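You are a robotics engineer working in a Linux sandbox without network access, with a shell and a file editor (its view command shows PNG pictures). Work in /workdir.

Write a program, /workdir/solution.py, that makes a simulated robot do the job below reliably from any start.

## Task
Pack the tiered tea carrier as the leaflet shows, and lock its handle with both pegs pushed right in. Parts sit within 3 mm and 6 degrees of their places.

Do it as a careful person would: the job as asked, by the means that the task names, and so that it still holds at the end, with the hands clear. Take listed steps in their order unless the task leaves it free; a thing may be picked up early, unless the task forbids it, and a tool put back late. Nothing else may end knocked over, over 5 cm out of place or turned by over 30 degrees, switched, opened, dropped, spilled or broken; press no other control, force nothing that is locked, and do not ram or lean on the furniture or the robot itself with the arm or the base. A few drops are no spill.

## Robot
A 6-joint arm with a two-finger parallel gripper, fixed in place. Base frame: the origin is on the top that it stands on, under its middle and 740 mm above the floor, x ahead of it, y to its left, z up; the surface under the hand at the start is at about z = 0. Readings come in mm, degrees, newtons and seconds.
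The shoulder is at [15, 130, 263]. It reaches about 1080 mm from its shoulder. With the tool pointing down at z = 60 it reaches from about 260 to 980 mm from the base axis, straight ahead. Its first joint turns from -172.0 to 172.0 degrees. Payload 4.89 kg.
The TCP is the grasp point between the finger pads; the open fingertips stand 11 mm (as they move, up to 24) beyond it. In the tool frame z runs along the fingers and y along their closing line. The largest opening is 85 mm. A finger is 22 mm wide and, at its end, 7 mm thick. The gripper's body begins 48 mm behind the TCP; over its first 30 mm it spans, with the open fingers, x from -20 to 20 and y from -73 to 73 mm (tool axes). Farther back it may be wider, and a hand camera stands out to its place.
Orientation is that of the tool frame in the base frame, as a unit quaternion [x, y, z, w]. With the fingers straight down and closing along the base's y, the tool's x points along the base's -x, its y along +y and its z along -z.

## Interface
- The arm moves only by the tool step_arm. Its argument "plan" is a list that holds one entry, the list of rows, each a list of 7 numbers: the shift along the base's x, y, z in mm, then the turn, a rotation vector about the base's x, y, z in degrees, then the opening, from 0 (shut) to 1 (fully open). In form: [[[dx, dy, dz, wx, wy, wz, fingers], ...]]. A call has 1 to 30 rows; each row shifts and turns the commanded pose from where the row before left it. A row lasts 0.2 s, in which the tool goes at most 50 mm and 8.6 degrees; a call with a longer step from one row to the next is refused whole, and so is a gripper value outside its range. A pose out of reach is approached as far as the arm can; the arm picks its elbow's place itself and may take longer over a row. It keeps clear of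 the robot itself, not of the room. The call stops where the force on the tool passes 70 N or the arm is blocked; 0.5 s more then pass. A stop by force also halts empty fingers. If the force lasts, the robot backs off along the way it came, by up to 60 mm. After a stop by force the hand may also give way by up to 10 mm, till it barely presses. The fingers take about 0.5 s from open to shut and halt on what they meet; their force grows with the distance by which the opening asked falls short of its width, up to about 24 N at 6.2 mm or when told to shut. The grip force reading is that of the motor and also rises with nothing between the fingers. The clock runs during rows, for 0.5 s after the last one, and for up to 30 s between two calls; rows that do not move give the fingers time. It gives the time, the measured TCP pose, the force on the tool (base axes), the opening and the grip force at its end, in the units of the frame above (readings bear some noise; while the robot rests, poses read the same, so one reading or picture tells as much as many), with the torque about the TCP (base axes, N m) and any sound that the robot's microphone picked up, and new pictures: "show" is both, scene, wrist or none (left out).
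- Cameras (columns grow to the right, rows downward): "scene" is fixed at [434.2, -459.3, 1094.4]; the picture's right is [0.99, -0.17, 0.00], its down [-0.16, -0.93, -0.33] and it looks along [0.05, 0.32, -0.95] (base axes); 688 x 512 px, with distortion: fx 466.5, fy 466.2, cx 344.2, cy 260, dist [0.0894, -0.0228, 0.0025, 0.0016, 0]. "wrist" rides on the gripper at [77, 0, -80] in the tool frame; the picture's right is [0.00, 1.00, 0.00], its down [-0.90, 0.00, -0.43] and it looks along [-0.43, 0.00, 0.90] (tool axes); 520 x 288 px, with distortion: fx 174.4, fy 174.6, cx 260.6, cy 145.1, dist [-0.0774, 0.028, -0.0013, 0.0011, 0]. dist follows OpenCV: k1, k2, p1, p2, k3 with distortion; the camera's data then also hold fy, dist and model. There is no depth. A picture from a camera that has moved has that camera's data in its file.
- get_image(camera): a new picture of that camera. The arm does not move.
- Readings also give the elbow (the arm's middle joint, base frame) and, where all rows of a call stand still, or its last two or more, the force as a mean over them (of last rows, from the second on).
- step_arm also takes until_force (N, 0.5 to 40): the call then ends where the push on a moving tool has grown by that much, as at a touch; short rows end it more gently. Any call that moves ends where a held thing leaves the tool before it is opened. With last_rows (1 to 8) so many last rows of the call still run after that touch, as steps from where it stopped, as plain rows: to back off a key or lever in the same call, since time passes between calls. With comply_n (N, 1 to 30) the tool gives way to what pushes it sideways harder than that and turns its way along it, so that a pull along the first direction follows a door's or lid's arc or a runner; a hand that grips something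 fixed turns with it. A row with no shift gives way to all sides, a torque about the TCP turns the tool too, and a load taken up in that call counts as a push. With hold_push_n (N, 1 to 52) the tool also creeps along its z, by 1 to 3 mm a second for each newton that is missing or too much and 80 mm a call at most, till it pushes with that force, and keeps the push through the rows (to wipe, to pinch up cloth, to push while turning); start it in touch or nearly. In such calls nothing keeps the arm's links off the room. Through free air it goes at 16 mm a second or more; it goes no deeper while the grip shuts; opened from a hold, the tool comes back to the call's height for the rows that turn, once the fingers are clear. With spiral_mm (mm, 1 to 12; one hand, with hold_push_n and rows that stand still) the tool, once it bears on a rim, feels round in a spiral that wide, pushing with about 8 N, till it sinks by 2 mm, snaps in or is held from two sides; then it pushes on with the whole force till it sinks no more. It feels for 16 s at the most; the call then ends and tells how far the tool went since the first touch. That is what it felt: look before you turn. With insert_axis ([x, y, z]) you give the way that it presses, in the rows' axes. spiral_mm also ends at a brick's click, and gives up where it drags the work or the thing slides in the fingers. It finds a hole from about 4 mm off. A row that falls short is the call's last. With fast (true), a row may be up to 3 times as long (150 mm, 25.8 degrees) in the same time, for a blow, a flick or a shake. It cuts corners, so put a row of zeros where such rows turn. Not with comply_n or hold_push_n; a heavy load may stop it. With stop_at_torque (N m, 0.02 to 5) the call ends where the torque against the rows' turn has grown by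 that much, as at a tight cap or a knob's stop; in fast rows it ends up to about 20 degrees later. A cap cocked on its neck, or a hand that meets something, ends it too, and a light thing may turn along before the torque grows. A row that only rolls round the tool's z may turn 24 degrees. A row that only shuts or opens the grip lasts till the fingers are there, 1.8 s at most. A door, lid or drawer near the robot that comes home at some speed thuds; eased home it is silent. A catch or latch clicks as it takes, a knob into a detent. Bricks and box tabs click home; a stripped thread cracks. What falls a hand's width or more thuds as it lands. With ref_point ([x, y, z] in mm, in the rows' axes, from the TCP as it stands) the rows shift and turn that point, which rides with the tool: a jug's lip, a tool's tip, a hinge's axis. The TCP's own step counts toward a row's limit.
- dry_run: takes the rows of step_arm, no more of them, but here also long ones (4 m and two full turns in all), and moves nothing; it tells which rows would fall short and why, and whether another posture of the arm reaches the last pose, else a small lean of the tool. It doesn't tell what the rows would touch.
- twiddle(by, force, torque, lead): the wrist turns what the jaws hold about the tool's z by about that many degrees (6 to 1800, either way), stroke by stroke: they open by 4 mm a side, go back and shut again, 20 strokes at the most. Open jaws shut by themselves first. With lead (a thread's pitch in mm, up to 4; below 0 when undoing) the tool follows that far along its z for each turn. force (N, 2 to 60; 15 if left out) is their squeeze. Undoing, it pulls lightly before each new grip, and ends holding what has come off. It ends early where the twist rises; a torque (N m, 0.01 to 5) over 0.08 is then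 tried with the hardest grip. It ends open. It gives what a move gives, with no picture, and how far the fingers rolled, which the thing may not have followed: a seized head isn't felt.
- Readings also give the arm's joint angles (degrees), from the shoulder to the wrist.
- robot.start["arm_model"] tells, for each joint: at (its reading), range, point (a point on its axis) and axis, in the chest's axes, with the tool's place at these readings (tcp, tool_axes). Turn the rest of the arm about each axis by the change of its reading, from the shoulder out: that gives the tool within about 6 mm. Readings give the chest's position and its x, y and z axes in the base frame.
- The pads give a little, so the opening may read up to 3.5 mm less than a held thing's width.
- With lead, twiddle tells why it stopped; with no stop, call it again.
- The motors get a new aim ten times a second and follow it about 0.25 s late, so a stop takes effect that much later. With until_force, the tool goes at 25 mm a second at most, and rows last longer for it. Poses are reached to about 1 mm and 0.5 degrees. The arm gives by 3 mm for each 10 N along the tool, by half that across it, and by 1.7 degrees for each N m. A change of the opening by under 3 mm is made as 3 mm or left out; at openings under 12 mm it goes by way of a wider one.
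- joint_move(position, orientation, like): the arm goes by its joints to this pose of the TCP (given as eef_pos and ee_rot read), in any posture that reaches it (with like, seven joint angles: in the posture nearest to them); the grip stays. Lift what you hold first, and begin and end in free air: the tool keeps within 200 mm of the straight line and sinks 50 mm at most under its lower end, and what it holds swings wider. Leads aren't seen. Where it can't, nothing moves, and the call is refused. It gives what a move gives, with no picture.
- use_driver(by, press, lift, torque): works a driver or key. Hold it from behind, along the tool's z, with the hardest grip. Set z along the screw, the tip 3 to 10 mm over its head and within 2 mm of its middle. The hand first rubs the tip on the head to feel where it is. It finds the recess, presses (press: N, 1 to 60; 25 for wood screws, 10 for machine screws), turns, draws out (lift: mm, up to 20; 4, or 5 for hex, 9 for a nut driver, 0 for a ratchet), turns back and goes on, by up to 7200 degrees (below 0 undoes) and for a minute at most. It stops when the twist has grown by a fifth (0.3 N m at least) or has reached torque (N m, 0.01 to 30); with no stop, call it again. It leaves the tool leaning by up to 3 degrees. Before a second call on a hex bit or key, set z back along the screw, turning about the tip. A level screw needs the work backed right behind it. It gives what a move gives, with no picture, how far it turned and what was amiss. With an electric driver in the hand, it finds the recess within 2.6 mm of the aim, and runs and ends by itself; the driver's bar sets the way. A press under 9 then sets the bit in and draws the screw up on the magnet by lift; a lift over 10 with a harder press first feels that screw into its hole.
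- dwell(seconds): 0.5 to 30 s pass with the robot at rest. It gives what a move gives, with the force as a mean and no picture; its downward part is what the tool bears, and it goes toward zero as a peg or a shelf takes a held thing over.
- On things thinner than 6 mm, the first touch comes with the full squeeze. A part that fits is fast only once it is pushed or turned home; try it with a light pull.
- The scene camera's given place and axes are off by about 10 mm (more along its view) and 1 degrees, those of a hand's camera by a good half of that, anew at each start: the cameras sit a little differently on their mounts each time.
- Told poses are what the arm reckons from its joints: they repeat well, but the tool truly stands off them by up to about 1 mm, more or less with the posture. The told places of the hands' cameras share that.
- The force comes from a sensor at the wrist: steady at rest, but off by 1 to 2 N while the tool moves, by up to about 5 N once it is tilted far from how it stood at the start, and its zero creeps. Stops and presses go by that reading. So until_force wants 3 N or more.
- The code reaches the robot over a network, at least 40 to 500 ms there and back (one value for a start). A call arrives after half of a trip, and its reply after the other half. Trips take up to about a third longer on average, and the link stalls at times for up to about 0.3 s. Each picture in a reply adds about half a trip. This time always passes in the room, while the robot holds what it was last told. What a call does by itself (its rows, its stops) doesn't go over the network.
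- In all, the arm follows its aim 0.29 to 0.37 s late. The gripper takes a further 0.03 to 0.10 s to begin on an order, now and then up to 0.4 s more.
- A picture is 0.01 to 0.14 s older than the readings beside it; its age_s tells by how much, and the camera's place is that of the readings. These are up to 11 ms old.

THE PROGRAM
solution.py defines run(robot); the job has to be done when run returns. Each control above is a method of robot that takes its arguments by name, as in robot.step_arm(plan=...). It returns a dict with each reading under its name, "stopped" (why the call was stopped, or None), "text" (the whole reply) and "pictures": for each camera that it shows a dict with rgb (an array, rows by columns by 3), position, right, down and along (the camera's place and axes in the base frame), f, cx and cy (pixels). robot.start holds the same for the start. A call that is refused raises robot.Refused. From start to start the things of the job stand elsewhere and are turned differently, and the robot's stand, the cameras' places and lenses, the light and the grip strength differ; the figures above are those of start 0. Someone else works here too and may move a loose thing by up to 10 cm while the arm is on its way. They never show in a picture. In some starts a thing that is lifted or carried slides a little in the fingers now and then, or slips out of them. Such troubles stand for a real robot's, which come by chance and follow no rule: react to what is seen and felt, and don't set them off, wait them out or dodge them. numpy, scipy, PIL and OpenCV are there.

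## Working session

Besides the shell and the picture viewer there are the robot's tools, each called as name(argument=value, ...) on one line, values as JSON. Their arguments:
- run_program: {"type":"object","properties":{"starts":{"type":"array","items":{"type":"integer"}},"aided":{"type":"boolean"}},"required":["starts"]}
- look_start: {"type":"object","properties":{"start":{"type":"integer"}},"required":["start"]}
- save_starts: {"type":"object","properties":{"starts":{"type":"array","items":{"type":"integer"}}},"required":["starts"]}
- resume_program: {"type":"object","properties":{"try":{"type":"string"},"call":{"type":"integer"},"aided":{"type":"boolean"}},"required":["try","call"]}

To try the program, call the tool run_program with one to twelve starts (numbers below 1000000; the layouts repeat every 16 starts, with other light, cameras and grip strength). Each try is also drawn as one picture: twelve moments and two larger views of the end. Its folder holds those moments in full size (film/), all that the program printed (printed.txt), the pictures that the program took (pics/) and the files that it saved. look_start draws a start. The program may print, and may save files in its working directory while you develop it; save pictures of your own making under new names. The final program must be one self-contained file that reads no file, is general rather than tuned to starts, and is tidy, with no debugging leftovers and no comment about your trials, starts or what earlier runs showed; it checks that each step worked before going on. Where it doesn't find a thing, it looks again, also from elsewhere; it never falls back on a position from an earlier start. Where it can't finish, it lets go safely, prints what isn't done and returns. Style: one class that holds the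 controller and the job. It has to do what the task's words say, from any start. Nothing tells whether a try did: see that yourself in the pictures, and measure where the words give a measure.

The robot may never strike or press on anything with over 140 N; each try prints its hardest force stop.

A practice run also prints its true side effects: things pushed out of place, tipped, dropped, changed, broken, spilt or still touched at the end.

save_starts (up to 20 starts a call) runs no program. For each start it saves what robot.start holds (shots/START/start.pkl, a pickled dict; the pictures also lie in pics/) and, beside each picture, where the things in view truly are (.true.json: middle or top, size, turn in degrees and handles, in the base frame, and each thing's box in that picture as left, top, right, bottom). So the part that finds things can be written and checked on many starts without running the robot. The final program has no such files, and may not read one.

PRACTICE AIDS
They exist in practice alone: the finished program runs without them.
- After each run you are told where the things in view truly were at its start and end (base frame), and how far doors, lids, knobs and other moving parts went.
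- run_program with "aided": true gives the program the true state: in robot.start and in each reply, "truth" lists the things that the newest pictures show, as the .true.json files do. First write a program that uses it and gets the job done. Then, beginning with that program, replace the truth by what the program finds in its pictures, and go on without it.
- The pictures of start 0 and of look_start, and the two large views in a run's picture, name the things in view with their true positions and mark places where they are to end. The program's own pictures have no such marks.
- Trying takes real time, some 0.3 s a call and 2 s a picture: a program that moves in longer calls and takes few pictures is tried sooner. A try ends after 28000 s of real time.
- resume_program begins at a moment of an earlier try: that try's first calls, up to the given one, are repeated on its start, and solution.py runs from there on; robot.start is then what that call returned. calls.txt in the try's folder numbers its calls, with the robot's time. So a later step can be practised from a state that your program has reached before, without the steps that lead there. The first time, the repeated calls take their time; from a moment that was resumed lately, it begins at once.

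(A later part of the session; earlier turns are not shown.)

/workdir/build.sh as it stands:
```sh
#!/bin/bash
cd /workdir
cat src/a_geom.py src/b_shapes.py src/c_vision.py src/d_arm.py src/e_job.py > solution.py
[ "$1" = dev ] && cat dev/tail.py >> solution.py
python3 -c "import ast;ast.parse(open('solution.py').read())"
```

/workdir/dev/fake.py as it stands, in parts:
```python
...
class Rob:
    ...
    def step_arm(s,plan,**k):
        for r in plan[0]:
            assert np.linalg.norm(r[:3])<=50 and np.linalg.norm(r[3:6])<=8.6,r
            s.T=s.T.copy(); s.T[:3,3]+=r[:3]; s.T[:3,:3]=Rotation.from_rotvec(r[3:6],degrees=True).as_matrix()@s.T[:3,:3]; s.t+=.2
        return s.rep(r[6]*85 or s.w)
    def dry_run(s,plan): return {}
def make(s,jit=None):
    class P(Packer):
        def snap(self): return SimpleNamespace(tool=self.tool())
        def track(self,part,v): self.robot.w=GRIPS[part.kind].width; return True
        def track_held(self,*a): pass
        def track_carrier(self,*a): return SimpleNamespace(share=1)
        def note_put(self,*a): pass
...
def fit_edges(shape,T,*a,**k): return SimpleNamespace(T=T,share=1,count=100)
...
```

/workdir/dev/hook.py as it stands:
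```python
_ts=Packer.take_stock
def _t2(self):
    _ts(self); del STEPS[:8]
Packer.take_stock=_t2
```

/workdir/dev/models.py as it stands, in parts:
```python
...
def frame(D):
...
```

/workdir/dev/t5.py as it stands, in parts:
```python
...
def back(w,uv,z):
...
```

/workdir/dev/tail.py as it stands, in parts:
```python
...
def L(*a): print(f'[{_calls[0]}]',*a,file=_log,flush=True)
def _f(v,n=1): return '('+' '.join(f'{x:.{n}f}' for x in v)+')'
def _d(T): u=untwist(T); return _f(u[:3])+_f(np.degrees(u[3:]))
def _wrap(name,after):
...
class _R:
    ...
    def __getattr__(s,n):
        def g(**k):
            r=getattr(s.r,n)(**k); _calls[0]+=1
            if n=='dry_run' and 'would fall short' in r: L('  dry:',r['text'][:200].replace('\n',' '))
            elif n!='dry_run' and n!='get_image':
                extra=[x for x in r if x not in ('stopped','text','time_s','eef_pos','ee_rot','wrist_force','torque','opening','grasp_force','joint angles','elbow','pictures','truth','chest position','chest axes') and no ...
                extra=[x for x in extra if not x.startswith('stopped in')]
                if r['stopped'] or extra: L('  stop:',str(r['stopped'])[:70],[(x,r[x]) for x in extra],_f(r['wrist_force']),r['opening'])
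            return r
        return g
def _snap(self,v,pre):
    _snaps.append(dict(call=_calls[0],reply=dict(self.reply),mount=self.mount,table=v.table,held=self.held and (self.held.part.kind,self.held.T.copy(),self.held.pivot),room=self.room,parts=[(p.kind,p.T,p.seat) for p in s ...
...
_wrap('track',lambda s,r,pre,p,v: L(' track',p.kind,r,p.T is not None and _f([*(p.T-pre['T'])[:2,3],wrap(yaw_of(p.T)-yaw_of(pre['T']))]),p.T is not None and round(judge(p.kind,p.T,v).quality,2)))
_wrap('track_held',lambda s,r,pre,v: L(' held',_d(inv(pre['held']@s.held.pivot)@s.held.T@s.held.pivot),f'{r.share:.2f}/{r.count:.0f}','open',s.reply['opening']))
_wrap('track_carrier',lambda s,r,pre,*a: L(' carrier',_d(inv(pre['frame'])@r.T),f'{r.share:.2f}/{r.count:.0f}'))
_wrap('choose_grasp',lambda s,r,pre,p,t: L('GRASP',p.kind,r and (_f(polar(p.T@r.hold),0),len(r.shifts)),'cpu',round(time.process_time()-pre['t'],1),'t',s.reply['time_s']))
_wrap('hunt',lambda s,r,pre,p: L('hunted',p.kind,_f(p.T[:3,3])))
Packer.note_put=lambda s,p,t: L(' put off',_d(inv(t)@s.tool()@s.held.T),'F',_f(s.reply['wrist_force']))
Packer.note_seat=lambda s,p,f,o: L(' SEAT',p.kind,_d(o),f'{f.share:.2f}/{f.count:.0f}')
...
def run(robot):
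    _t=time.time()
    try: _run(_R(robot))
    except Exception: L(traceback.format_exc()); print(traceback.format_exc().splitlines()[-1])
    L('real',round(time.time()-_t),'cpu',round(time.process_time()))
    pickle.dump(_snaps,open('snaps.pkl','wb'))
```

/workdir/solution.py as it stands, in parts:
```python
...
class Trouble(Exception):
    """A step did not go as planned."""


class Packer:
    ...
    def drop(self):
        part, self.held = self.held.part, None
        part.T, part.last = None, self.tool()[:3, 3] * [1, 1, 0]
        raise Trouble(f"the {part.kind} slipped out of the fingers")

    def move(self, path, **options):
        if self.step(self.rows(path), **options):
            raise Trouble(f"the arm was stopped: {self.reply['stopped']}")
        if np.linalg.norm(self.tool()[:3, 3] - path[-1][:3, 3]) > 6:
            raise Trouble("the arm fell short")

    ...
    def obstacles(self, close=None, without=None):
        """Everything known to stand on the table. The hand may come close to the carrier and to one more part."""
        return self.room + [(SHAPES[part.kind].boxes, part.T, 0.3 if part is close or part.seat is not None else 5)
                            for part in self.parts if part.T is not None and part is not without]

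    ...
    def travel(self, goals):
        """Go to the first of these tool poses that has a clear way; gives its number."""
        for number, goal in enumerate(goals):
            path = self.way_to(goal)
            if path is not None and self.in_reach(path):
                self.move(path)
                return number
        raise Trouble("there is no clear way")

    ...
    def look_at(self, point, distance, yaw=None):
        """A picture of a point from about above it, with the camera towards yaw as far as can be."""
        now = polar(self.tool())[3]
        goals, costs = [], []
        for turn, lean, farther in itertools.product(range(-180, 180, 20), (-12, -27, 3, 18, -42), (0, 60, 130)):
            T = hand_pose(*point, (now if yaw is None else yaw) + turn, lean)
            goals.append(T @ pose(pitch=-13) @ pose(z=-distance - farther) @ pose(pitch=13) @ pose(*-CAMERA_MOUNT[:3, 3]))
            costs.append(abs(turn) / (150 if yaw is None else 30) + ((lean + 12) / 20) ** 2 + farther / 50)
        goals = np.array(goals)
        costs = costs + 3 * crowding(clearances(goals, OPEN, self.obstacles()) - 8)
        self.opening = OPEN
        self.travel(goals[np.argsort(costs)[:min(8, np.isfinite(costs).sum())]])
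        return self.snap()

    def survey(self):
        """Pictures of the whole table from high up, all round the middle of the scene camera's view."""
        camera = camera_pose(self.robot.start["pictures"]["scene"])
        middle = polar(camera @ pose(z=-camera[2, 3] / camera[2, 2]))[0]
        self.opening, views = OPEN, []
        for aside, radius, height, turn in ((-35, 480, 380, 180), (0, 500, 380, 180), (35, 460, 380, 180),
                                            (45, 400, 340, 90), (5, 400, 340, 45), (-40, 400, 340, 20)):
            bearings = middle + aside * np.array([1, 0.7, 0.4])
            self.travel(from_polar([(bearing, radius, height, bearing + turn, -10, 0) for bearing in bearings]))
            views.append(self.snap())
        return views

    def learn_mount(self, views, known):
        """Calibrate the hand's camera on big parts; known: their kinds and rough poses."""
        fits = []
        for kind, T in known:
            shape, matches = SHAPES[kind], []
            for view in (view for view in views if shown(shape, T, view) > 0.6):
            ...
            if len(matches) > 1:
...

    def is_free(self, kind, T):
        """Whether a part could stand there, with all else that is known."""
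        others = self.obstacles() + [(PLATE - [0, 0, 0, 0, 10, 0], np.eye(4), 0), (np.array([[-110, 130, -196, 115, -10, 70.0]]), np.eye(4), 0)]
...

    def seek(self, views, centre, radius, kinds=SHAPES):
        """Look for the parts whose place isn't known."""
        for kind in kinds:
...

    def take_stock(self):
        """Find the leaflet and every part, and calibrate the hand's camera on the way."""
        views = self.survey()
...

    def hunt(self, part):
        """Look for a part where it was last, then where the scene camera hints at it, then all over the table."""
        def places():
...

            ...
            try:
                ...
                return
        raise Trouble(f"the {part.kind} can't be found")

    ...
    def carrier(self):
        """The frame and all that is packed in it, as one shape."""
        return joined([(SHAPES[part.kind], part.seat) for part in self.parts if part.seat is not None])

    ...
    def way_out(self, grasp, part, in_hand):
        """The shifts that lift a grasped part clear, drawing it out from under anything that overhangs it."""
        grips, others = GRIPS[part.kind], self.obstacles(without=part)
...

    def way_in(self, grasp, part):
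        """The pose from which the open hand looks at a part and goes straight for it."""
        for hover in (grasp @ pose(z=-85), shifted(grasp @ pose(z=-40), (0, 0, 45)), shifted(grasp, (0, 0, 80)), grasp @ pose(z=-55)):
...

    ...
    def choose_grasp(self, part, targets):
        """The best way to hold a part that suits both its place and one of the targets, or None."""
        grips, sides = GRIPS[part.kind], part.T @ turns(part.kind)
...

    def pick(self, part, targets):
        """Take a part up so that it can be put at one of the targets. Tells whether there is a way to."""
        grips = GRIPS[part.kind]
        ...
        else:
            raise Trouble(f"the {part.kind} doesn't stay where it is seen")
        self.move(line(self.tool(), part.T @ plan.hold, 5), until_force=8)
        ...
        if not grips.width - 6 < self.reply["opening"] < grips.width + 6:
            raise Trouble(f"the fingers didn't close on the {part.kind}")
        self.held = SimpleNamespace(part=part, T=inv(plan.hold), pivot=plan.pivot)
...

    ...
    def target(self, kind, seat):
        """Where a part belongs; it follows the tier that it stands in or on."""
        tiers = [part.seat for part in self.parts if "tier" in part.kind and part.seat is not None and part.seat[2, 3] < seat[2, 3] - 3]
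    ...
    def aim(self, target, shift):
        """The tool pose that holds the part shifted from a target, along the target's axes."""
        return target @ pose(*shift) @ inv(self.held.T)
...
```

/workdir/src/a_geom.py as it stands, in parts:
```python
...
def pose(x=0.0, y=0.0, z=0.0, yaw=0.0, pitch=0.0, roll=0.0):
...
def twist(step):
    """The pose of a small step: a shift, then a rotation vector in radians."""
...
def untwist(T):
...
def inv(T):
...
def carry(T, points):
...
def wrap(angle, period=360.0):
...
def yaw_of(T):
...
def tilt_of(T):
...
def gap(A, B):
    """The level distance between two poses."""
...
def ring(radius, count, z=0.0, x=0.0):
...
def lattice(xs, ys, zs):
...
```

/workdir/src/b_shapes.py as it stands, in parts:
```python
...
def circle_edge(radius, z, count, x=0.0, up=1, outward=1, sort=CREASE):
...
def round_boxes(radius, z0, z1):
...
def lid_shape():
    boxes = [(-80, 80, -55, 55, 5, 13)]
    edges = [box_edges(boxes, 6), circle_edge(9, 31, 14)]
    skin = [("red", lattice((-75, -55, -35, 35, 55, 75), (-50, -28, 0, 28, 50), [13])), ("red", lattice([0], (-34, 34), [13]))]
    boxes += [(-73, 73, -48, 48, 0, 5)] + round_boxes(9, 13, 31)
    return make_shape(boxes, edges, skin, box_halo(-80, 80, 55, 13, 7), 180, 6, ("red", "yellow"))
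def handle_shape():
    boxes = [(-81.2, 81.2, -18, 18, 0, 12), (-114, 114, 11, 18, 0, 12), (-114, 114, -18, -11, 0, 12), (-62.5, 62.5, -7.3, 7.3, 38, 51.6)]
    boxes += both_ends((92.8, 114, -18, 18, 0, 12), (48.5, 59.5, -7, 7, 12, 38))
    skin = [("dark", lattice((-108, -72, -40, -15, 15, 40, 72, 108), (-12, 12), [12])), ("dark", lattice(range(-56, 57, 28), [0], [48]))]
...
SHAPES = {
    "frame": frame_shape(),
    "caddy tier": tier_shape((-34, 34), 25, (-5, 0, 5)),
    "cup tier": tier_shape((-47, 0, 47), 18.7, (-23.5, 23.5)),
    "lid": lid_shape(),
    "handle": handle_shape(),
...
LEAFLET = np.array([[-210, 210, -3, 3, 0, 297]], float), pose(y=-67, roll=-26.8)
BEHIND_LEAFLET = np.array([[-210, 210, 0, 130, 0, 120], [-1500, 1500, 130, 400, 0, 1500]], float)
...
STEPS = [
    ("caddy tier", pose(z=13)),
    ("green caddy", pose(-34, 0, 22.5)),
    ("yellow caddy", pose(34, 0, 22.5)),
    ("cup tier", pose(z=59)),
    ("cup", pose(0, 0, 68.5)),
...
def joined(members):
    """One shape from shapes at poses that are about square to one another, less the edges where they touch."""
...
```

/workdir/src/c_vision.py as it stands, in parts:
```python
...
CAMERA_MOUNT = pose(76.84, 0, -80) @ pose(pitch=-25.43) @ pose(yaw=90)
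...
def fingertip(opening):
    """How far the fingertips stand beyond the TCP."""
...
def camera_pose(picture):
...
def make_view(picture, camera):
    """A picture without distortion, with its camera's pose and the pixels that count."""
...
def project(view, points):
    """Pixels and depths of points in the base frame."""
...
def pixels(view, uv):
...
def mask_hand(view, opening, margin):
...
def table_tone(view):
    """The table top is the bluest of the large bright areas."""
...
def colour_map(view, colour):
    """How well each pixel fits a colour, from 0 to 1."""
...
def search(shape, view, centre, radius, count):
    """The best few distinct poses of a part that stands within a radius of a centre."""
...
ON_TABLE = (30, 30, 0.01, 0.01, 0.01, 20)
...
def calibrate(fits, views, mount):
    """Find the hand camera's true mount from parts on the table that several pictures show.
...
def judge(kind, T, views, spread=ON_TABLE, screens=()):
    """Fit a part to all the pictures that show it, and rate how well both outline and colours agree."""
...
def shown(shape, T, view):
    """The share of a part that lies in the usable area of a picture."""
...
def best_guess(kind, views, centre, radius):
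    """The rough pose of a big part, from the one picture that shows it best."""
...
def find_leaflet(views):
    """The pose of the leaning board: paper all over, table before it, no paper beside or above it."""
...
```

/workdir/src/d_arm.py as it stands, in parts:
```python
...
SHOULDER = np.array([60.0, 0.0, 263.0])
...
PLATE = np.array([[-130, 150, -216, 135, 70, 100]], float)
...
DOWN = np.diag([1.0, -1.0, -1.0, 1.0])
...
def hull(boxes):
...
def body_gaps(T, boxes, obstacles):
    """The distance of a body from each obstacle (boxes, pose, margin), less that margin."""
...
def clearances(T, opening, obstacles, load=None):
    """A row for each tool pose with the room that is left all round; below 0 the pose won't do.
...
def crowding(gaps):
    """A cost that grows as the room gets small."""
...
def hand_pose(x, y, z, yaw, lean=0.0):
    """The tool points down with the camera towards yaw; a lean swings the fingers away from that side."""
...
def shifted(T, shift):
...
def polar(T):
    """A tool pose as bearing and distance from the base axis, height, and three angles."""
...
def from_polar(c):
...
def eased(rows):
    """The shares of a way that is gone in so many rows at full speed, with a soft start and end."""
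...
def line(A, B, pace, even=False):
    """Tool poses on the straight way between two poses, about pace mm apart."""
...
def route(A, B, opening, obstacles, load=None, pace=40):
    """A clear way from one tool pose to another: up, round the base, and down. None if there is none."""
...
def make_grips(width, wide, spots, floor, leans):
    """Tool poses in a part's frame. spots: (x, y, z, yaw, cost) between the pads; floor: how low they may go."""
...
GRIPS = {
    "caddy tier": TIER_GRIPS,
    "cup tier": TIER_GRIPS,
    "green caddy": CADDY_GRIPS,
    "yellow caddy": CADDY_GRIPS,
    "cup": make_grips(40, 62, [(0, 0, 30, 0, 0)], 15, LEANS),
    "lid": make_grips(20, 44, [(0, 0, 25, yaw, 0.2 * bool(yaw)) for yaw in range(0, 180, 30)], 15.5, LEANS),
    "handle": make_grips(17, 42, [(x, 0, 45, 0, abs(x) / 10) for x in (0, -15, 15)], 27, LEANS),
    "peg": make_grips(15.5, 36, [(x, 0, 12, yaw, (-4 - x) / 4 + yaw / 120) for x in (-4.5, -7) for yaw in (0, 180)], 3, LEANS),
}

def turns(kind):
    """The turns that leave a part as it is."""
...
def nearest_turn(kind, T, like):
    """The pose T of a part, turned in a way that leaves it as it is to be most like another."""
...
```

View /workdir/v/a.png

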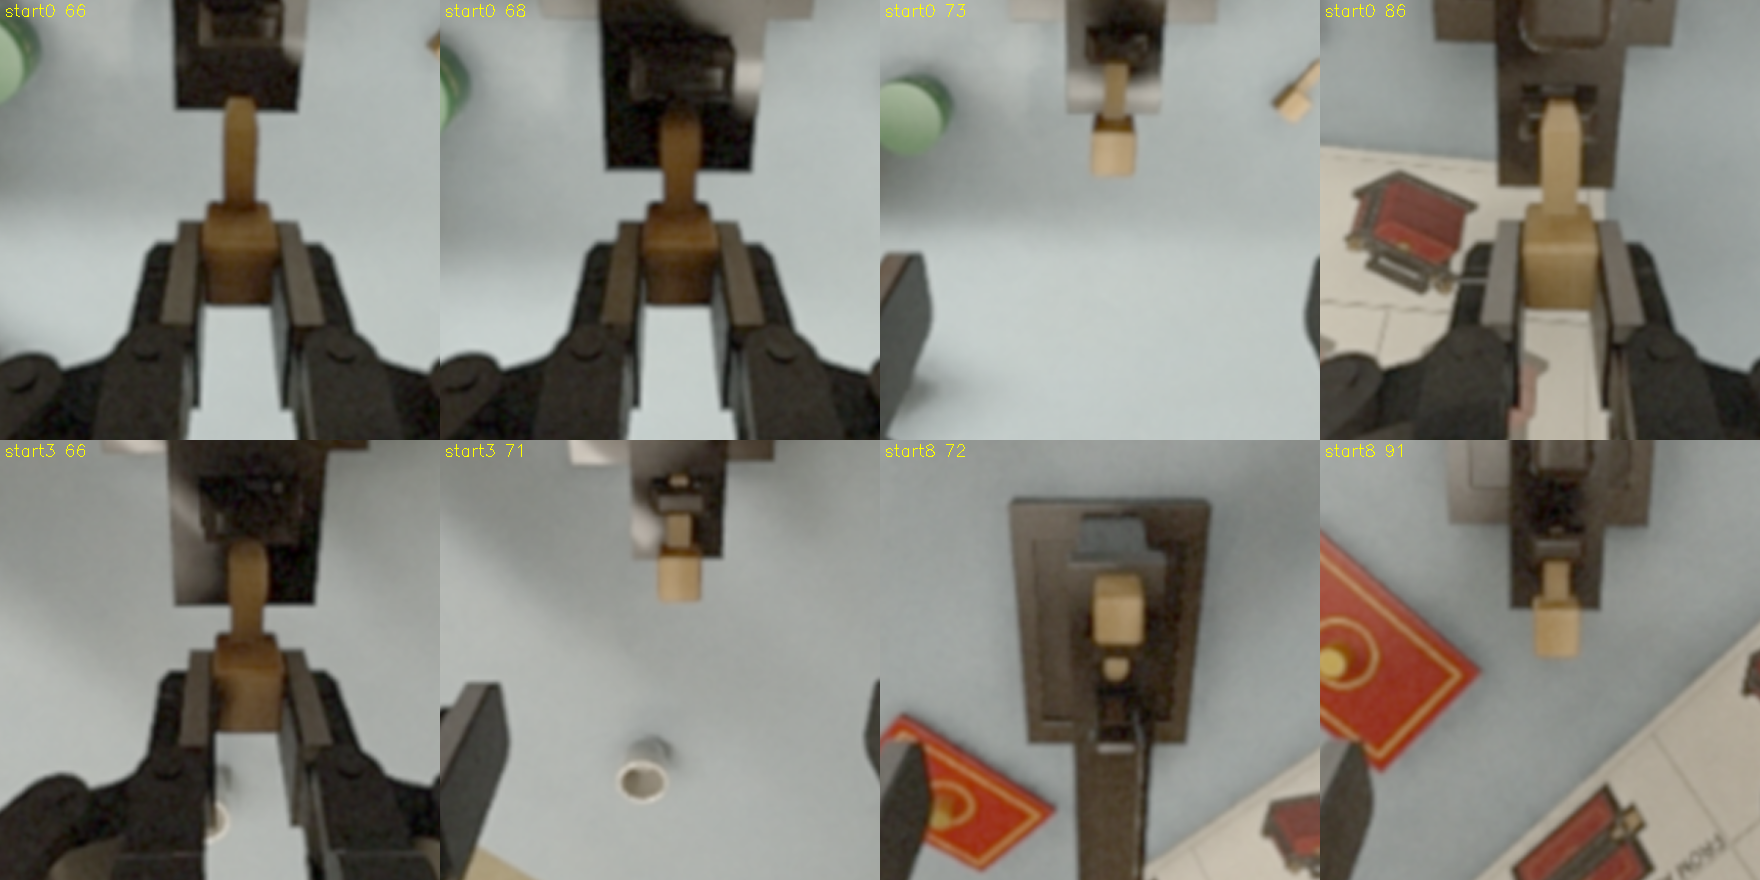

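```bash
cd /workdir; python3 - <<'E'
s=open('src/b_shapes.py').read()
s=s.replace("circle_edge(9, 31, 14)","circle_edge(9.3, 31, 14)").replace("round_boxes(9, 13, 31)","round_boxes(10, 13, 31)")
s=s.replace("(-114, 114, -18, -11, 0, 12), (-62.5, 62.5, -7.3, 7.3, 38, 51.6)]","(-114, 114, -18, -11, 0, 12),\n             (-62, 62, -7, 7, 38, 52), (-62.5, 62.5, -8.9, 8.9, 40, 50)]")
open('src/b_shapes.py','w').write(s)
s=open('src/d_arm.py').read()
s=s.replace('make_grips(17, 42','make_grips(17.7, 42').replace('make_grips(15.5, 36','make_grips(16, 36')
s=s.replace('''def turns(kind):''','''# Tool poses in a peg's frame at which the shut fingertips touch the back of its head, low down.
PEG_PUSHES = np.array([pose(-8.6, 0, 3.5, 0, -lean) @ hand_pose(-11, 0, fingertip(0), yaw) if lean >= 0 else
                       pose(-8.6, 0, 19, 0, -lean) @ hand_pose(-11, 0, fingertip(0) - 12, yaw)
                       for lean in (4, 14, 24, -6, -16) for yaw in (0, 180)])


def turns(kind):''')
open('src/d_arm.py','w').write(s)
E
cat > src/e_job.py <<'E'


# ---------------------------------------------------------------- the job

OPEN = 85.0
WHOLE_TABLE = np.array([SHOULDER[0], 0, 0]), 1100
SURE, LIKELY, CONFIRMED = 0.55, 0.36, 0.28
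IN_FINGERS = (1.5, 0.4, 1.5, 1.5, 3, 1.5)
UP = np.array([0, 0, 1.0])


class Trouble(Exception):
    """A step did not go as planned."""


def new_part(kind):
    """T: its pose, if known; last: where it was last; seat: its pose in the frame, once it is packed."""
    return SimpleNamespace(kind=kind, shape=SHAPES[kind], T=None, last=None, seat=None)


class Packer:
    def __init__(self, robot):
        self.robot = robot
        self.reply = robot.start
        self.opening = OPEN
        self.mount = CAMERA_MOUNT
        self.table = None
        self.room = []
        self.frame = new_part("frame")
        self.frame.seat = np.eye(4)
        self.parts = [self.frame] + [new_part(kind) for kind, _ in STEPS]
        self.held = None

    # ------------------------------------------------------------ moving

    def tool(self):
        T = pose(*self.reply["eef_pos"])
        T[:3, :3] = Rotation.from_quat(self.reply["ee_rot"]).as_matrix()
        return T

    def rows(self, path):
        path = np.concatenate([self.tool()[None], path])
        turn = Rotation.from_matrix(path[1:, :3, :3] @ np.swapaxes(path[:-1, :3, :3], 1, 2)).as_rotvec(degrees=True)
        return np.c_[np.diff(path[:, :3, 3], axis=0), turn, np.full(len(turn), self.opening / OPEN)].tolist()

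    def step(self, path, show="none", **options):
        """Go along tool poses. Tells whether something stopped the arm."""
        rows = self.rows(path)
        while rows:
            self.reply = self.robot.step_arm(plan=[rows[:30]], show="none" if rows[30:] else show, **options)
            rows = rows[30:]
            if self.held and self.reply["opening"] < GRIPS[self.held.part.kind].width * 0.7 - 2.5:
                self.lose()
            if self.reply["stopped"]:
                return True
        return False

    def lose(self):
        part, self.held = self.held.part, None
        part.T, part.last = None, self.tool()[:3, 3] * [1, 1, 0]
        raise Trouble(f"the {part.kind} slipped out of the fingers")

    def move(self, path, **options):
        if self.step(path, **options):
            raise Trouble(f"the arm was stopped ({self.reply['stopped']})")
        if np.linalg.norm(self.tool()[:3, 3] - path[-1][:3, 3]) > 6:
            raise Trouble("the arm fell short")

    def straight(self, goal, pace):
        return line(self.tool(), goal, pace)

    def grip(self, opening):
        self.opening = opening
        self.step([self.tool()])

    def in_reach(self, path):
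        every = len(path) // 29 + 1
        return "would fall short" not in self.robot.dry_run(plan=[self.rows(path[::-every][::-1])])

    def obstacles(self, close=None, without=None):
        """Everything known to stand on the table. The hand may come close to the carrier and to one more part."""
        return self.room + [(part.shape.boxes, part.T, 0.3 if part is close or part.seat is not None else 5)
                            for part in self.parts if part.T is not None and part is not without]

    def outfit(self):
        """The fingers' opening, the obstacles and the load, as the checks of a path take them."""
        if not self.held:
            return self.opening, self.obstacles(), None
        part = self.held.part
        others = self.obstacles(without=part)
        return GRIPS[part.kind].width, others, (part.shape.boxes, self.held.T, others)

    def way_to(self, goals):
        """The number of the first of these tool poses that has a clear way, and that way."""
        for number, goal in enumerate(goals):
            path = route(self.tool(), goal, *self.outfit(), 30 if self.held else 42)
            if path is not None and self.in_reach(path):
                return number, path
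        raise Trouble("there is no clear way")

    # ------------------------------------------------------------ looking

    def snap(self, path=None, **options):
        """A picture from the hand, at rest after a move."""
        path = [self.tool()] if path is None else [*path, path[-1]]
        self.move(path, show="wrist", **options)
        picture, tool = self.reply["pictures"]["wrist"], pose(*self.reply["eef_pos"])
        tool[:3, :3] = (camera_pose(picture) @ inv(CAMERA_MOUNT))[:3, :3]
        view = make_view(picture, tool @ self.mount)
        view.tool = tool
        mask_hand(view, self.reply["opening"], 9 if self.mount is CAMERA_MOUNT else 4)
        view.table = table_tone(view) if self.table is None else self.table
        return view

    def overview(self):
        picture = self.robot.get_image(camera="scene")["pictures"]["scene"]
        view = make_view(picture, camera_pose(picture))
        view.table = table_tone(view)
        return view

    def look_at(self, point, distance, yaw=None):
        """A picture of a point from about above it, with the camera towards yaw as far as can be."""
        now = polar(self.tool())[3]
        goals, costs = [], []
        for turn, lean, farther in itertools.product(range(-180, 180, 20), (-12, -27, 3, 18, -42), (0, 60, 130)):
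            T = hand_pose(*point, (now if yaw is None else yaw) + turn, lean)
            goals.append(T @ pose(pitch=-13) @ pose(z=-distance - farther) @ pose(pitch=13) @ pose(*-CAMERA_MOUNT[:3, 3]))
            costs.append(abs(turn) / (150 if yaw is None else 30) + ((lean + 12) / 20) ** 2 + farther / 50)
        self.opening = OPEN
        costs = costs + 3 * crowding(clearances(np.array(goals), *self.outfit()) - 8)
        return self.snap(self.way_to(cheapest(goals, costs, 8))[1])

    def survey(self):
        """Pictures of the whole table from high up, all round the middle of the scene camera's view."""
        camera = camera_pose(self.robot.start["pictures"]["scene"])
        middle = polar(camera @ pose(z=-camera[2, 3] / camera[2, 2]))[0]
        views = []
        for aside, radius, height, turn in ((-35, 480, 380, 180), (0, 500, 380, 180), (35, 460, 380, 180),
                                            (45, 400, 340, 90), (5, 400, 340, 45), (-40, 400, 340, 20)):
            bearings = middle + aside * np.array([1, 0.7, 0.4])
            views.append(self.snap(self.way_to(from_polar([(b, radius, height, b + turn, -10, 0) for b in bearings]))[1]))
        return views

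    def learn_mount(self, views, known):
        """Calibrate the hand's camera on big parts; known: their kinds and rough poses."""
        fits = []
        for kind, T in known:
            shape, matches = SHAPES[kind], []
            for view in (view for view in views if shown(shape, T, view) > 0.6):
                starts = [T] + [nearest_turn(kind, near, T) for near in search(shape, view, T[:3, 3], 24, 1)]
                fit = max((fit_edges(shape, start, [view]) for start in starts), key=lambda fit: fit.share)
                matches += fit.matches if fit.share > 0.55 else []
            if len(matches) > 1:
                fits.append(SimpleNamespace(shape=shape, T=T, matches=matches))
        self.mount = calibrate(fits, views, self.mount)

    def is_free(self, kind, T):
        """Whether a part could stand there, with all else that is known."""
        others = [(boxes, place, 0) for boxes, place, _ in self.obstacles()] + [(PLATE, np.eye(4), 0)]
        boxes = SHAPES[kind].boxes
        return body_gaps(T[None], boxes if kind == "frame" else hull(boxes), others).min() > -6

    def seek(self, views, centre, radius, kinds=SHAPES):
        """Look for the parts whose place isn't known."""
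        for kind in kinds:
            missing, fits = [part for part in self.parts if part.kind == kind and part.T is None], []
            for view in [*views, None]:
                for T in search(SHAPES[kind], view, centre, radius, 4) if missing and view else ():
                    if self.is_free(kind, T) and all(gap(T, fit.T) > 8 for fit in fits if fit.quality > LIKELY):
                        fits.append(judge(kind, T, views))
                for fit in sorted(fits, key=lambda fit: -fit.quality):
                    if missing and fit.quality > (SURE if view else LIKELY) and self.is_free(kind, fit.T):
                        missing.pop().T = fit.T

    def take_stock(self):
        """Find the leaflet and every part, and calibrate the hand's camera on the way."""
        views = self.survey()
        self.table = np.median([view.table for view in views], axis=0)
        for view in views:
            view.table = self.table
        rough = [(kind, best_guess(kind, views, *WHOLE_TABLE)) for kind in ("frame", "caddy tier", "lid", "handle")]
        self.learn_mount(views, [(kind, T) for kind, T in rough if T is not None])
        leaflet = find_leaflet(views + [self.overview()])
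        if leaflet is not None:
            self.room = [(LEAFLET[0], leaflet @ LEAFLET[1], 14), (BEHIND_LEAFLET, leaflet, 14)]
        self.seek(views, *WHOLE_TABLE)
        if self.frame.T is None:
            self.hunt(self.frame)
        bearing = polar(self.frame.T)[0]
        views += [self.look_at(self.frame.T[:3, 3] + 40 * UP, 260, bearing + turn) for turn in (30, 120, 210, 300)]
        self.learn_mount(views, [(part.kind, part.T) for part in self.parts if part.T is not None and part.shape.period == 180])
        for part in self.parts:
            if part.T is not None:
                part.T = judge(part.kind, part.T, views).T
        self.seek(views, *WHOLE_TABLE)

    def hunt(self, part):
        """Look for a part where it was last, then where the scene camera hints at it, then all over the table."""
        def places():
            if part.last is not None:
                yield part.last
            for T in search(part.shape, self.overview(), *WHOLE_TABLE, 6):
                if self.is_free(part.kind, T):
                    yield T[:3, 3]
            middle = polar(self.tool() if self.frame.T is None else self.frame.T)[0]
            for radius, aside in ((800, 0), (800, -25), (800, 25), (450, 60), (450, 0), (450, -60), (800, -50)):
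                yield from_polar((middle + aside, radius, 0, 0, 0, 0))[0, :3, 3]

        for place in places():
            try:
                self.seek([self.look_at(place, 330)], place, 320, [part.kind])
            except Trouble:
                continue
            if part.T is not None:
                return
        raise Trouble(f"the {part.kind} can't be found")

    def track(self, part, views):
        """Measure a loose part anew; it may have been moved. Tells whether it is still about where it was."""
        before = part.T
        screens = [(other.shape.boxes, other.T) for other in self.parts
                   if other is not part and other.T is not None and gap(other.T, before) < 260]
        spread = ON_TABLE if before[2, 3] < 2 else (5, 5, 2, 3, 3, 5)
        fit = judge(part.kind, before, views, spread, screens)
        if fit.quality < SURE:
            starts = search(part.shape, views[-1], before[:3, 3], 18, 2)
            fit = max([fit] + [judge(part.kind, T, views, spread, screens) for T in starts], key=lambda fit: fit.quality)
        if fit.quality > CONFIRMED:
            part.T = nearest_turn(part.kind, fit.T, before)
        else:
            part.T, part.last = None, before[:3, 3] * [1, 1, 0]
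            self.seek(views[-1:], part.last, 130, [part.kind])
        return part.T is not None and gap(part.T, before) < 12 and abs(wrap(yaw_of(part.T) - yaw_of(before))) < 12

    def packed(self):
        return [part for part in self.parts if part.seat is not None]

    def carrier(self):
        """The frame and all that is packed in it, as one shape."""
        return joined([(part.shape, part.seat) for part in self.packed()])

    def set_frame(self, T):
        for part in self.packed():
            part.T = T @ part.seat

    def track_carrier(self, view, screens=()):
        """Measure the carrier anew; it may have been nudged or moved. Tells whether the picture confirms a pose."""
        carrier, before = self.carrier(), self.frame.T
        fit = fit_edges(carrier, before, [view], (1, 1, 0.3, 0.05, 0.05, 0.5), screens=screens)
        if fit.share < 0.6 and fit.count > 40:
            top = [part for part in self.packed() if part.kind in ("frame", "caddy tier", "cup tier", "lid")][-1]
            starts = [before @ pose(*shift) for shift in lattice((-16, -8, 0, 8, 16), (-4, 4), [0])]
            starts += [nearest_turn(top.kind, T, top.T) @ inv(top.seat) for T in search(top.shape, view, top.T[:3, 3], 130, 3)]
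            other = max((fit_edges(carrier, T, [view], screens=screens) for T in starts), key=lambda fit: fit.share * (fit.count > 40))
            if other.share > fit.share + 0.12:
                fit = other
        if fit.share > 0.45:
            self.set_frame(fit.T)
        return fit.share > 0.45 and fit.count > 40

    def track_held(self, view):
        """Measure how the held part sits in the fingers; it may have slid."""
        held, screens = self.held, [(self.carrier().boxes, self.frame.T)]
        shape, before = held.part.shape, view.tool @ held.T
        fit = fit_edges(shape, before, [view], IN_FINGERS, 3, screens, held.pivot)
        if fit.share < held.share - 0.15:
            slides = [pose(x, 0, z, 0, pitch) for x, z, pitch in itertools.product((-4, 0, 4), (0, -4, -8), (-16, -8, 0, 8, 16))]
            other = max((fit_edges(shape, before @ held.pivot @ slide @ inv(held.pivot), [view], IN_FINGERS, 3, screens, held.pivot)
                         for slide in slides), key=lambda fit: fit.share)
            if other.share > fit.share + 0.12:
                fit = other
        held.T, held.share = inv(view.tool) @ fit.T, fit.share

    # ------------------------------------------------------------ taking a part

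    def way_out(self, grasp, part, in_hand):
        """The shifts that lift a grasped part clear, drawing it out from under anything that overhangs it."""
        grips, others = GRIPS[part.kind], self.obstacles(without=part)
        load = part.shape.boxes, in_hand, others
        for distance in (0, 25, 50, 80):
            ways = [np.array([(0, 0, 0), (0, 0, 7), (x, y, 7), (x, y, 45)]) for x, y, _ in ring(distance, 16 if distance else 1)]
            costs = []
            for way in ways:
                shifts = [shift for a, b in zip(way, way[1:]) for shift in np.linspace(a, b, 4)] + [way[-1] + 40 * UP]
                gaps = clearances(np.array([shifted(grasp, shift) for shift in shifts]), grips.width, others, load)
                costs.append(crowding((gaps - np.minimum(gaps[0] - 1, 0)).min(0)[None])[0])
            for way in cheapest(ways, costs, 1):
                return way[1:] if distance else way[-1:]
        return None

    def way_in(self, grasp, part):
        """The pose from which the open hand looks at a part and goes straight for it."""
        for hover in (grasp @ pose(z=-85), shifted(grasp @ pose(z=-40), 45 * UP), shifted(grasp, 80 * UP), grasp @ pose(z=-55)):
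            if clearances(line(grasp, hover, 10, True), GRIPS[part.kind].wide, self.obstacles(part)).min() > 0:
                return hover
        return None

    def put_costs(self, part, puts):
        """How well the hand fits at these tool poses, and on the way down to them, with the fingers eased."""
        opening, others = GRIPS[part.kind].width + 9, self.obstacles(without=part)
        return crowding(np.min([clearances(shifted(puts, lift * UP), opening, others) for lift in (0, 25, 60, 110)], axis=0))

    def choose_grasp(self, part, targets):
        """The best way to hold a part that suits both its place and one of the targets, or None."""
        grips, sides = GRIPS[part.kind], part.T @ turns(part.kind)
        takes = sides[:, None] @ grips.poses
        puts = self.put_costs(part, (targets[:, None] @ grips.poses).reshape(-1, 4, 4)).reshape(len(targets), -1)
        costs = crowding(clearances(takes.reshape(-1, 4, 4), grips.wide, self.obstacles(part))).reshape(len(sides), -1)
        costs += puts.min(0) + grips.costs + 0.15 * (1 - takes[..., :3, 0] @ self.tool()[:3, 0])
        for side, i in cheapest(list(np.ndindex(costs.shape)), costs.ravel(), 20):
            grasp = takes[side, i]
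            hover = self.way_in(grasp, part)
            shifts = None if hover is None else self.way_out(grasp, part, inv(grips.poses[i]))
            path = None if shifts is None else route(self.tool(), hover, grips.wide, self.obstacles(), None, 42)
            if path is not None and self.in_reach(np.r_[path, [grasp], [shifted(grasp, shift) for shift in shifts]]):
                part.T = sides[side]
                return SimpleNamespace(path=path, hold=grips.poses[i], pivot=grips.pivots[i], back=inv(grasp) @ hover, shifts=shifts)
        return None

    def pick(self, part, targets):
        """Take a part up so that it can be put at one of the targets. Tells whether there is a way to."""
        grips = GRIPS[part.kind]
        for _ in range(4):
            if part.T is None:
                self.hunt(part)
            plan = self.choose_grasp(part, targets)
            if plan is None:
                return False
            self.opening = grips.wide
            views = [self.snap(plan.path)]
            if self.track(part, views):
                near = twist(untwist(plan.back) * 42 / np.linalg.norm(plan.back[:3, 3]))
                views.append(self.snap(self.straight(part.T @ plan.hold @ near, 20)))
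                if self.track(part, views):
                    break
        else:
            raise Trouble(f"the {part.kind} doesn't stay where it is seen")
        self.move(self.straight(part.T @ plan.hold, 5), until_force=8)
        self.grip(0)
        if abs(self.reply["opening"] - grips.width) > 4:
            raise Trouble(f"the fingers didn't close on the {part.kind}")
        self.held = SimpleNamespace(part=part, T=inv(plan.hold), pivot=plan.pivot, share=0.7)
        keys = [self.tool()] + [shifted(self.tool(), shift) for shift in plan.shifts]
        self.track_held(self.snap(np.concatenate([line(a, b, 12) for a, b in zip(keys, keys[1:])])))
        return True

    # ------------------------------------------------------------ putting a part down

    def aim(self, target, shift):
        """The tool pose that holds the part shifted from a target, along the target's axes."""
        return target @ pose(*shift) @ inv(self.held.T)

    def lower(self, target):
        """Lower the held part gently until it rests. Gives its pose as seen from the target."""
        self.step(line(self.tool(), self.aim(target, -4 * UP), 1.2, True), until_force=5)
        return inv(target) @ self.tool() @ self.held.T

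    def let_go(self):
        part, self.held.part.T = self.held.part, self.tool() @ self.held.T
        self.held = None
        self.grip(GRIPS[part.kind].width + 9)

    def withdraw(self, height=75):
        """Rise straight up, open the hand and take a picture."""
        self.move(self.straight(shifted(self.tool(), height * UP), 20))
        self.opening = OPEN
        return self.snap(np.repeat([self.tool()], 2, axis=0))

    def free_spots(self, part):
        """Poses at an easy reach where a fresh picture shows bare table and nothing is known to stand."""
        bearing, size = polar(self.frame.T)[0], np.abs(part.shape.boxes[:, :4]).max() + 45
        spots = from_polar([(bearing + aside, radius, 0, 0, 0, 0) for aside in range(-70, 71, 7) for radius in range(420, 741, 40)]) @ DOWN
        spots = spots[body_gaps(spots, np.array([[-size, size, -size, size, 0, 50]]), self.obstacles(without=part)).min(1) > 0]
        view, patch = self.overview(), np.vstack([ring(size + 30, 12), ring(size / 2, 6)])
        bare = colour_map(view, "table")[pixels(view, project(view, carry(spots, patch))[0])].min(1) > 0.5
        return np.array(cheapest(spots, np.where(bare, [gap(spot, self.frame.T) for spot in spots], np.inf), 3)).reshape(-1, 4, 4)

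    def set_down(self, spots):
        """Stand the held part on one of these places on the table."""
        part = self.held.part
        targets = (spots[:, None] @ np.array([pose(yaw=yaw) for yaw in range(0, 360, 30)])).reshape(-1, 4, 4)
        targets = cheapest(targets, self.put_costs(part, targets @ inv(self.held.T)), 6)
        number, path = self.way_to([self.aim(target, 45 * UP) for target in targets])
        self.track_held(self.snap(path))
        self.move(self.straight(self.aim(targets[number], 8 * UP), 5), until_force=6)
        self.lower(targets[number])
        self.let_go()
        part.T = pose(*part.T[:2, 3], 0, yaw_of(part.T))
        self.track(part, [self.withdraw()])

    def regrasp(self, part):
        """Move a part to a free spot, where it can be held in any way."""
        spots = self.free_spots(part)
        if not len(spots) or not (self.held or self.pick(part, np.concatenate([spots @ pose(yaw=yaw) for yaw in range(0, 360, 90)]))):
            raise Trouble(f"there is no way to hold the {part.kind}")
        self.set_down(spots)

    # ------------------------------------------------------------ packing

    def target(self, kind, seat):
        """Where a part belongs; it follows the tier that it stands in or on."""
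        tiers = [part.seat for part in self.packed() if "tier" in part.kind]
        if not tiers or kind in ("handle", "peg"):
            return self.frame.T @ seat
        return self.frame.T @ pose(*tiers[-1][:2, 3], 0, wrap(yaw_of(tiers[-1]), 180)) @ seat

    def line_up(self, path, **options):
        """Move, then measure the held part and the carrier. Tells whether the carrier was made out."""
        view = self.snap(path, **options)
        self.track_held(view)
        return self.track_carrier(view, [(self.held.part.shape.boxes, view.tool @ self.held.T)])

    def bring(self, seat, shift):
        """Carry the held part to a shift from its seat. Gives the seat, turned as suits the hand."""
        part = self.held.part
        seats = seat @ turns(part.kind)
        seats = cheapest(seats, self.put_costs(part, self.target(part.kind, seats) @ inv(self.held.T)), 6)
        if not seats:
            self.regrasp(part)
            raise Trouble(f"the {part.kind} had to be held in another way")
        hovers = [self.aim(self.target(part.kind, seat), shift) for seat in seats]
        number, path = self.way_to(hovers)
        before = self.frame.T
        if not self.line_up(path):
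            peeks = [hovers[number] @ pose(0, aside, -20) for aside in (110, -110)]
            peeks.sort(key=lambda peek: -gap(peek @ self.held.T, hovers[number]))
            if not any(self.line_up(self.way_to([peek])[1]) for peek in peeks if clearances(peek[None], *self.outfit()).min() > 0):
                raise Trouble("the carrier can't be made out")
        if gap(before, self.frame.T) > 8 or abs(wrap(yaw_of(before) - yaw_of(self.frame.T))) > 5:
            raise Trouble("the carrier has been moved")
        return seats[number]

    def measure_seat(self, part, seat, view):
        """How far a part that was let go in the carrier lies from its seat, and how well that is seen."""
        self.track_carrier(view, [(part.shape.boxes, part.T)])
        target, screens = self.target(part.kind, seat), [(self.carrier().boxes, self.frame.T)]
        fit = max((fit_edges(part.shape, T, [view], (3, 3, 1.5, 2, 2, 3), screens=screens) for T in (target, part.T)), key=lambda fit: fit.share)
        part.T = fit.T
        return inv(target) @ fit.T, fit.share

    def put(self, seat):
        """Lower the held part into its seat, let go, and check that it sits there."""
        part, kind = self.held.part, self.held.part.kind
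        over, ready = (184 - seat[2, 3]) * UP, (32 if kind == "handle" else 9) * UP
        seat = self.bring(seat, over)
        self.move(self.straight(self.aim(self.target(kind, seat), over), 25))
        for aside in ((0, 0, 0), (0, 0, 0), *ring(1.2, 4)):
            self.line_up(self.straight(self.aim(self.target(kind, seat), ready + 2 * UP), 5), until_force=6)
            target = self.target(kind, seat) @ pose(*aside)
            self.move(self.straight(self.aim(target, ready), 3))
            if self.lower(target)[2, 3] < 2.8:
                break
        else:
            raise Trouble(f"the {kind} doesn't go down into its place")
        self.let_go()
        off, share = self.measure_seat(part, seat, self.withdraw())
        if share < 0.4 or np.linalg.norm(off[:2, 3]) > 2.5 or off[2, 3] > 2.2 or tilt_of(off) > (2 if "tier" in kind or kind == "lid" else 5):
            raise Trouble(f"the {kind} doesn't sit right")
        part.seat = inv(self.frame.T) @ self.target(kind, seat) @ (pose(*off[:2, 3], 0, yaw_of(off)) if "tier" in kind else np.eye(4))
        self.set_frame(self.frame.T)

    def start_peg(self, seat):
        """Feed the held peg into its hole, a little nose down so that its head rides onto the handle, and let go."""
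        part = self.held.part
        slant = pose(13.6, 0, 4.5) @ pose(pitch=2.5) @ pose(-13.6, 0, -4.5)
        self.bring(seat, (-32, 0, 30))
        self.line_up(self.straight(self.aim(self.frame.T @ seat @ slant, (-30, 0, 0)), 5), until_force=6)
        self.move(self.straight(self.aim(self.frame.T @ seat @ slant, (-28, 0, 0)), 2))
        self.step(line(self.tool(), self.aim(self.frame.T @ seat @ slant, (-14, 0, 0)), 1.5, True), until_force=5)
        if (inv(self.frame.T @ seat) @ self.tool() @ self.held.T)[0, 3] < -19:
            self.move(self.straight(self.aim(self.frame.T @ seat @ slant, (-32, 0, 0)), 5))
            raise Trouble("the peg doesn't go into its hole")
        self.let_go()

    def peg_gap(self, part, seat, view):
        """How far a peg in its hole is from home, or None if it isn't seen there."""
        self.track_carrier(view, [(part.shape.boxes, part.T)])
        screens = [(self.carrier().boxes, self.frame.T)]
        fit = max((fit_edges(part.shape, self.frame.T @ seat @ pose(-out), [view], (3, 1, 0.3, 1, 1, 2), screens=screens)
                   for out in range(0, 25, 3)), key=lambda fit: fit.share)
        part.T = fit.T
        return -(inv(self.frame.T @ seat) @ fit.T)[0, 3] if fit.share > 0.45 else None

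    def push_peg(self, part, seat):
        """Push a peg that is in its hole right in with the shut fingertips, and check it."""
        for beyond in (1.5, 2.5, 4, None):
            out = self.peg_gap(part, seat, self.withdraw(50))
            if out is None:
                part.T, part.last = None, part.T[:3, 3] * [1, 1, 0]
                raise Trouble("the peg isn't in its hole")
            if out < 1 and beyond != 1.5:
                part.seat = seat
                return self.set_frame(self.frame.T)
            if beyond is None:
                raise Trouble("the peg doesn't go right in")
            home, self.opening = self.frame.T @ seat, 0
            costs = crowding(np.min([clearances(home @ pose(x) @ PEG_PUSHES, 0, self.obstacles(without=part)) for x in (0, -out - 6)], axis=0))
            pushes = cheapest(PEG_PUSHES, costs + 0.2 * np.arange(len(costs)) - PEG_PUSHES[:, :3, 0] @ (inv(home) @ self.tool())[:3, 0], 4)
            number, path = self.way_to([home @ pose(-out - 6, 0, 30) @ push for push in pushes])
            self.move(path)
            self.move(self.straight(home @ pose(-out - 6) @ pushes[number], 5), until_force=6)
            self.step(line(self.tool(), home @ pose(beyond) @ pushes[number], 1.5, True), until_force=4 + 2 * beyond)
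            self.move(self.straight(home @ pose(-8) @ pushes[number], 5))

    def recover(self):
        """Get the hand clear after trouble, keeping hold of what it carries."""
        if not self.held:
            self.grip(max(self.opening, self.reply["opening"] + 12).__round__() if self.reply["opening"] < 73 else OPEN)
        for height in (120, 60, 30):
            goal = shifted(self.tool(), height * UP)
            if self.tool()[2, 3] < 260 and self.in_reach(goal[None]):
                self.step(self.straight(goal, 15))
                return

    def do_step(self, kind, seat):
        if not self.held:
            loose = [part for part in self.parts if part.kind == kind and part.seat is None]
            loose.sort(key=lambda part: np.inf if part.T is None else gap(part.T, self.target(kind, seat)))
            if not any(self.pick(part, self.target(kind, seat) @ turns(kind)) for part in loose):
                self.regrasp(loose[0])
                if not self.pick(loose[0], self.target(kind, seat) @ turns(kind)):
                    raise Trouble(f"there is no way to hold the {kind}")
        part = self.held.part
        if kind == "peg":
            self.start_peg(seat)
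            self.push_peg(part, seat)
        else:
            self.put(seat)

    def pack(self):
        self.take_stock()
        for kind, seat in STEPS[len(self.packed()) - 1:]:
            for tries_left in range(4, -1, -1):
                try:
                    self.do_step(kind, seat)
                    break
                except Trouble as trouble:
                    self.note(trouble)
                    if not tries_left:
                        raise
                    self.recover()


def run(robot):
    Packer(robot).pack()
E
cat >> src/a_geom.py <<'E'


def cheapest(options, costs, count):
    """The few options that cost least, in order; an endless cost rules one out."""
    return [options[i] for i in np.argsort(costs)[:count] if np.isfinite(costs[i])]
E
python3 - <<'E'
s=open('/workdir/dev/tail.py').read()
s=s.replace("def _snap(self,v,pre):","def _snap(self,v,pre,*a,**k):")
a=s.index("_wrap('track_held'"); b=s.index("_wrap('choose_grasp'")
s=s[:a]+'''_wrap('track_held',lambda s,r,pre,v: L(' held',_d(inv(pre['held']@s.held.pivot)@s.held.T@s.held.pivot),f'{s.held.share:.2f}','open',s.reply['opening']))
def _tc(s,r,pre,v,screens=()):
    f=fit_edges(s.carrier(),s.frame.T,[v],(.01,)*6,screens=screens); L(' carrier',_d(inv(pre['frame'])@s.frame.T),r,f'{f.share:.2f}/{f.count:.0f}')
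_wrap('track_carrier',_tc)
_wrap('lower',lambda s,r,pre,t: L(' lowered',_d(r),'F',_f(s.reply['wrist_force'])))
_wrap('measure_seat',lambda s,r,pre,p,*a: L(' SEAT',p.kind,_d(r[0]),f'{r[1]:.2f}'))
_wrap('peg_gap',lambda s,r,pre,p,*a: L(' PEG',r if r is None else round(r,1)))
_wrap('set_down',lambda s,r,pre,*a: L(' SET DOWN'))
Packer.note=lambda s,t: L('TROUBLE',str(t)[:90])
'''+s[b:]
s='\n'.join(l for l in s.split('\n') if not l.startswith('Packer.note_'))
s=s.replace("if r['stopped'] or extra:","if (r['stopped'] and 'as was asked' not in r['stopped']) or extra:")
s=s.replace("except Exception: L(traceback.format_exc()); print(traceback.format_exc().splitlines()[-1])","except Exception: L(traceback.format_exc()[-700:]); print(traceback.format_exc().splitlines()[-1][:100])")
open('/workdir/dev/tail.py','w').write(s)
s=open('/workdir/dev/fake.py').read()
s=s.replace("def snap(self): return SimpleNamespace(tool=self.tool())","""def snap(self,path=None,**k):
            self.move([self.tool()] if path is None else path); return SimpleNamespace(tool=self.tool())
        def note(self,t): print('   ',t)
        def lower(self,t):
            self.move(line(self.tool(),self.aim(t,(0,0,0)),2,True)); return np.eye(4)
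        def peg_gap(self,part,seat,v):
            self.k=getattr(self,'k',0)+1; return 14*(self.k%2)
        def overview(self): return SimpleNamespace(maps={'table':np.ones((2,2))},valid=np.ones((2,2)),camera=np.eye(4),K=np.eye(3))""").replace("def track_carrier(self,*a): return SimpleNamespace(share=1)","def track_carrier(self,*a): return True").replace("r[6]*85 or s.w","r[6]*85 or s.w")
open('/workdir/dev/fake.py','w').write(s)
E
rm dev/hook.py; cd dev; export OMP_NUM_THREADS=1 OPENBLAS_NUM_THREADS=1; python3 fake.py $(seq 0 7) & python3 fake.py $(seq 8 15); wait; cd ..; ./build.sh dev
```

```text
0 ok 12 None 275 3
1 ok 12 None 274 4
2 ok 12 None 269 3
3 ok 12 None 273 3
4 ok 12 None 282 4
5 ok 12 None 274 5
6 ok 12 None 266 4
7 ok 12 None 282 9
8 ok 12 None 262 4
9 ok 12 None 287 3
10 ok 12 None 270 3
11 ok 12 None 276 3
12 ok 12 None 284 5
13 ok 12 None 263 5
14 ok 12 None 269 5
15 ok 12 None 277 6
```

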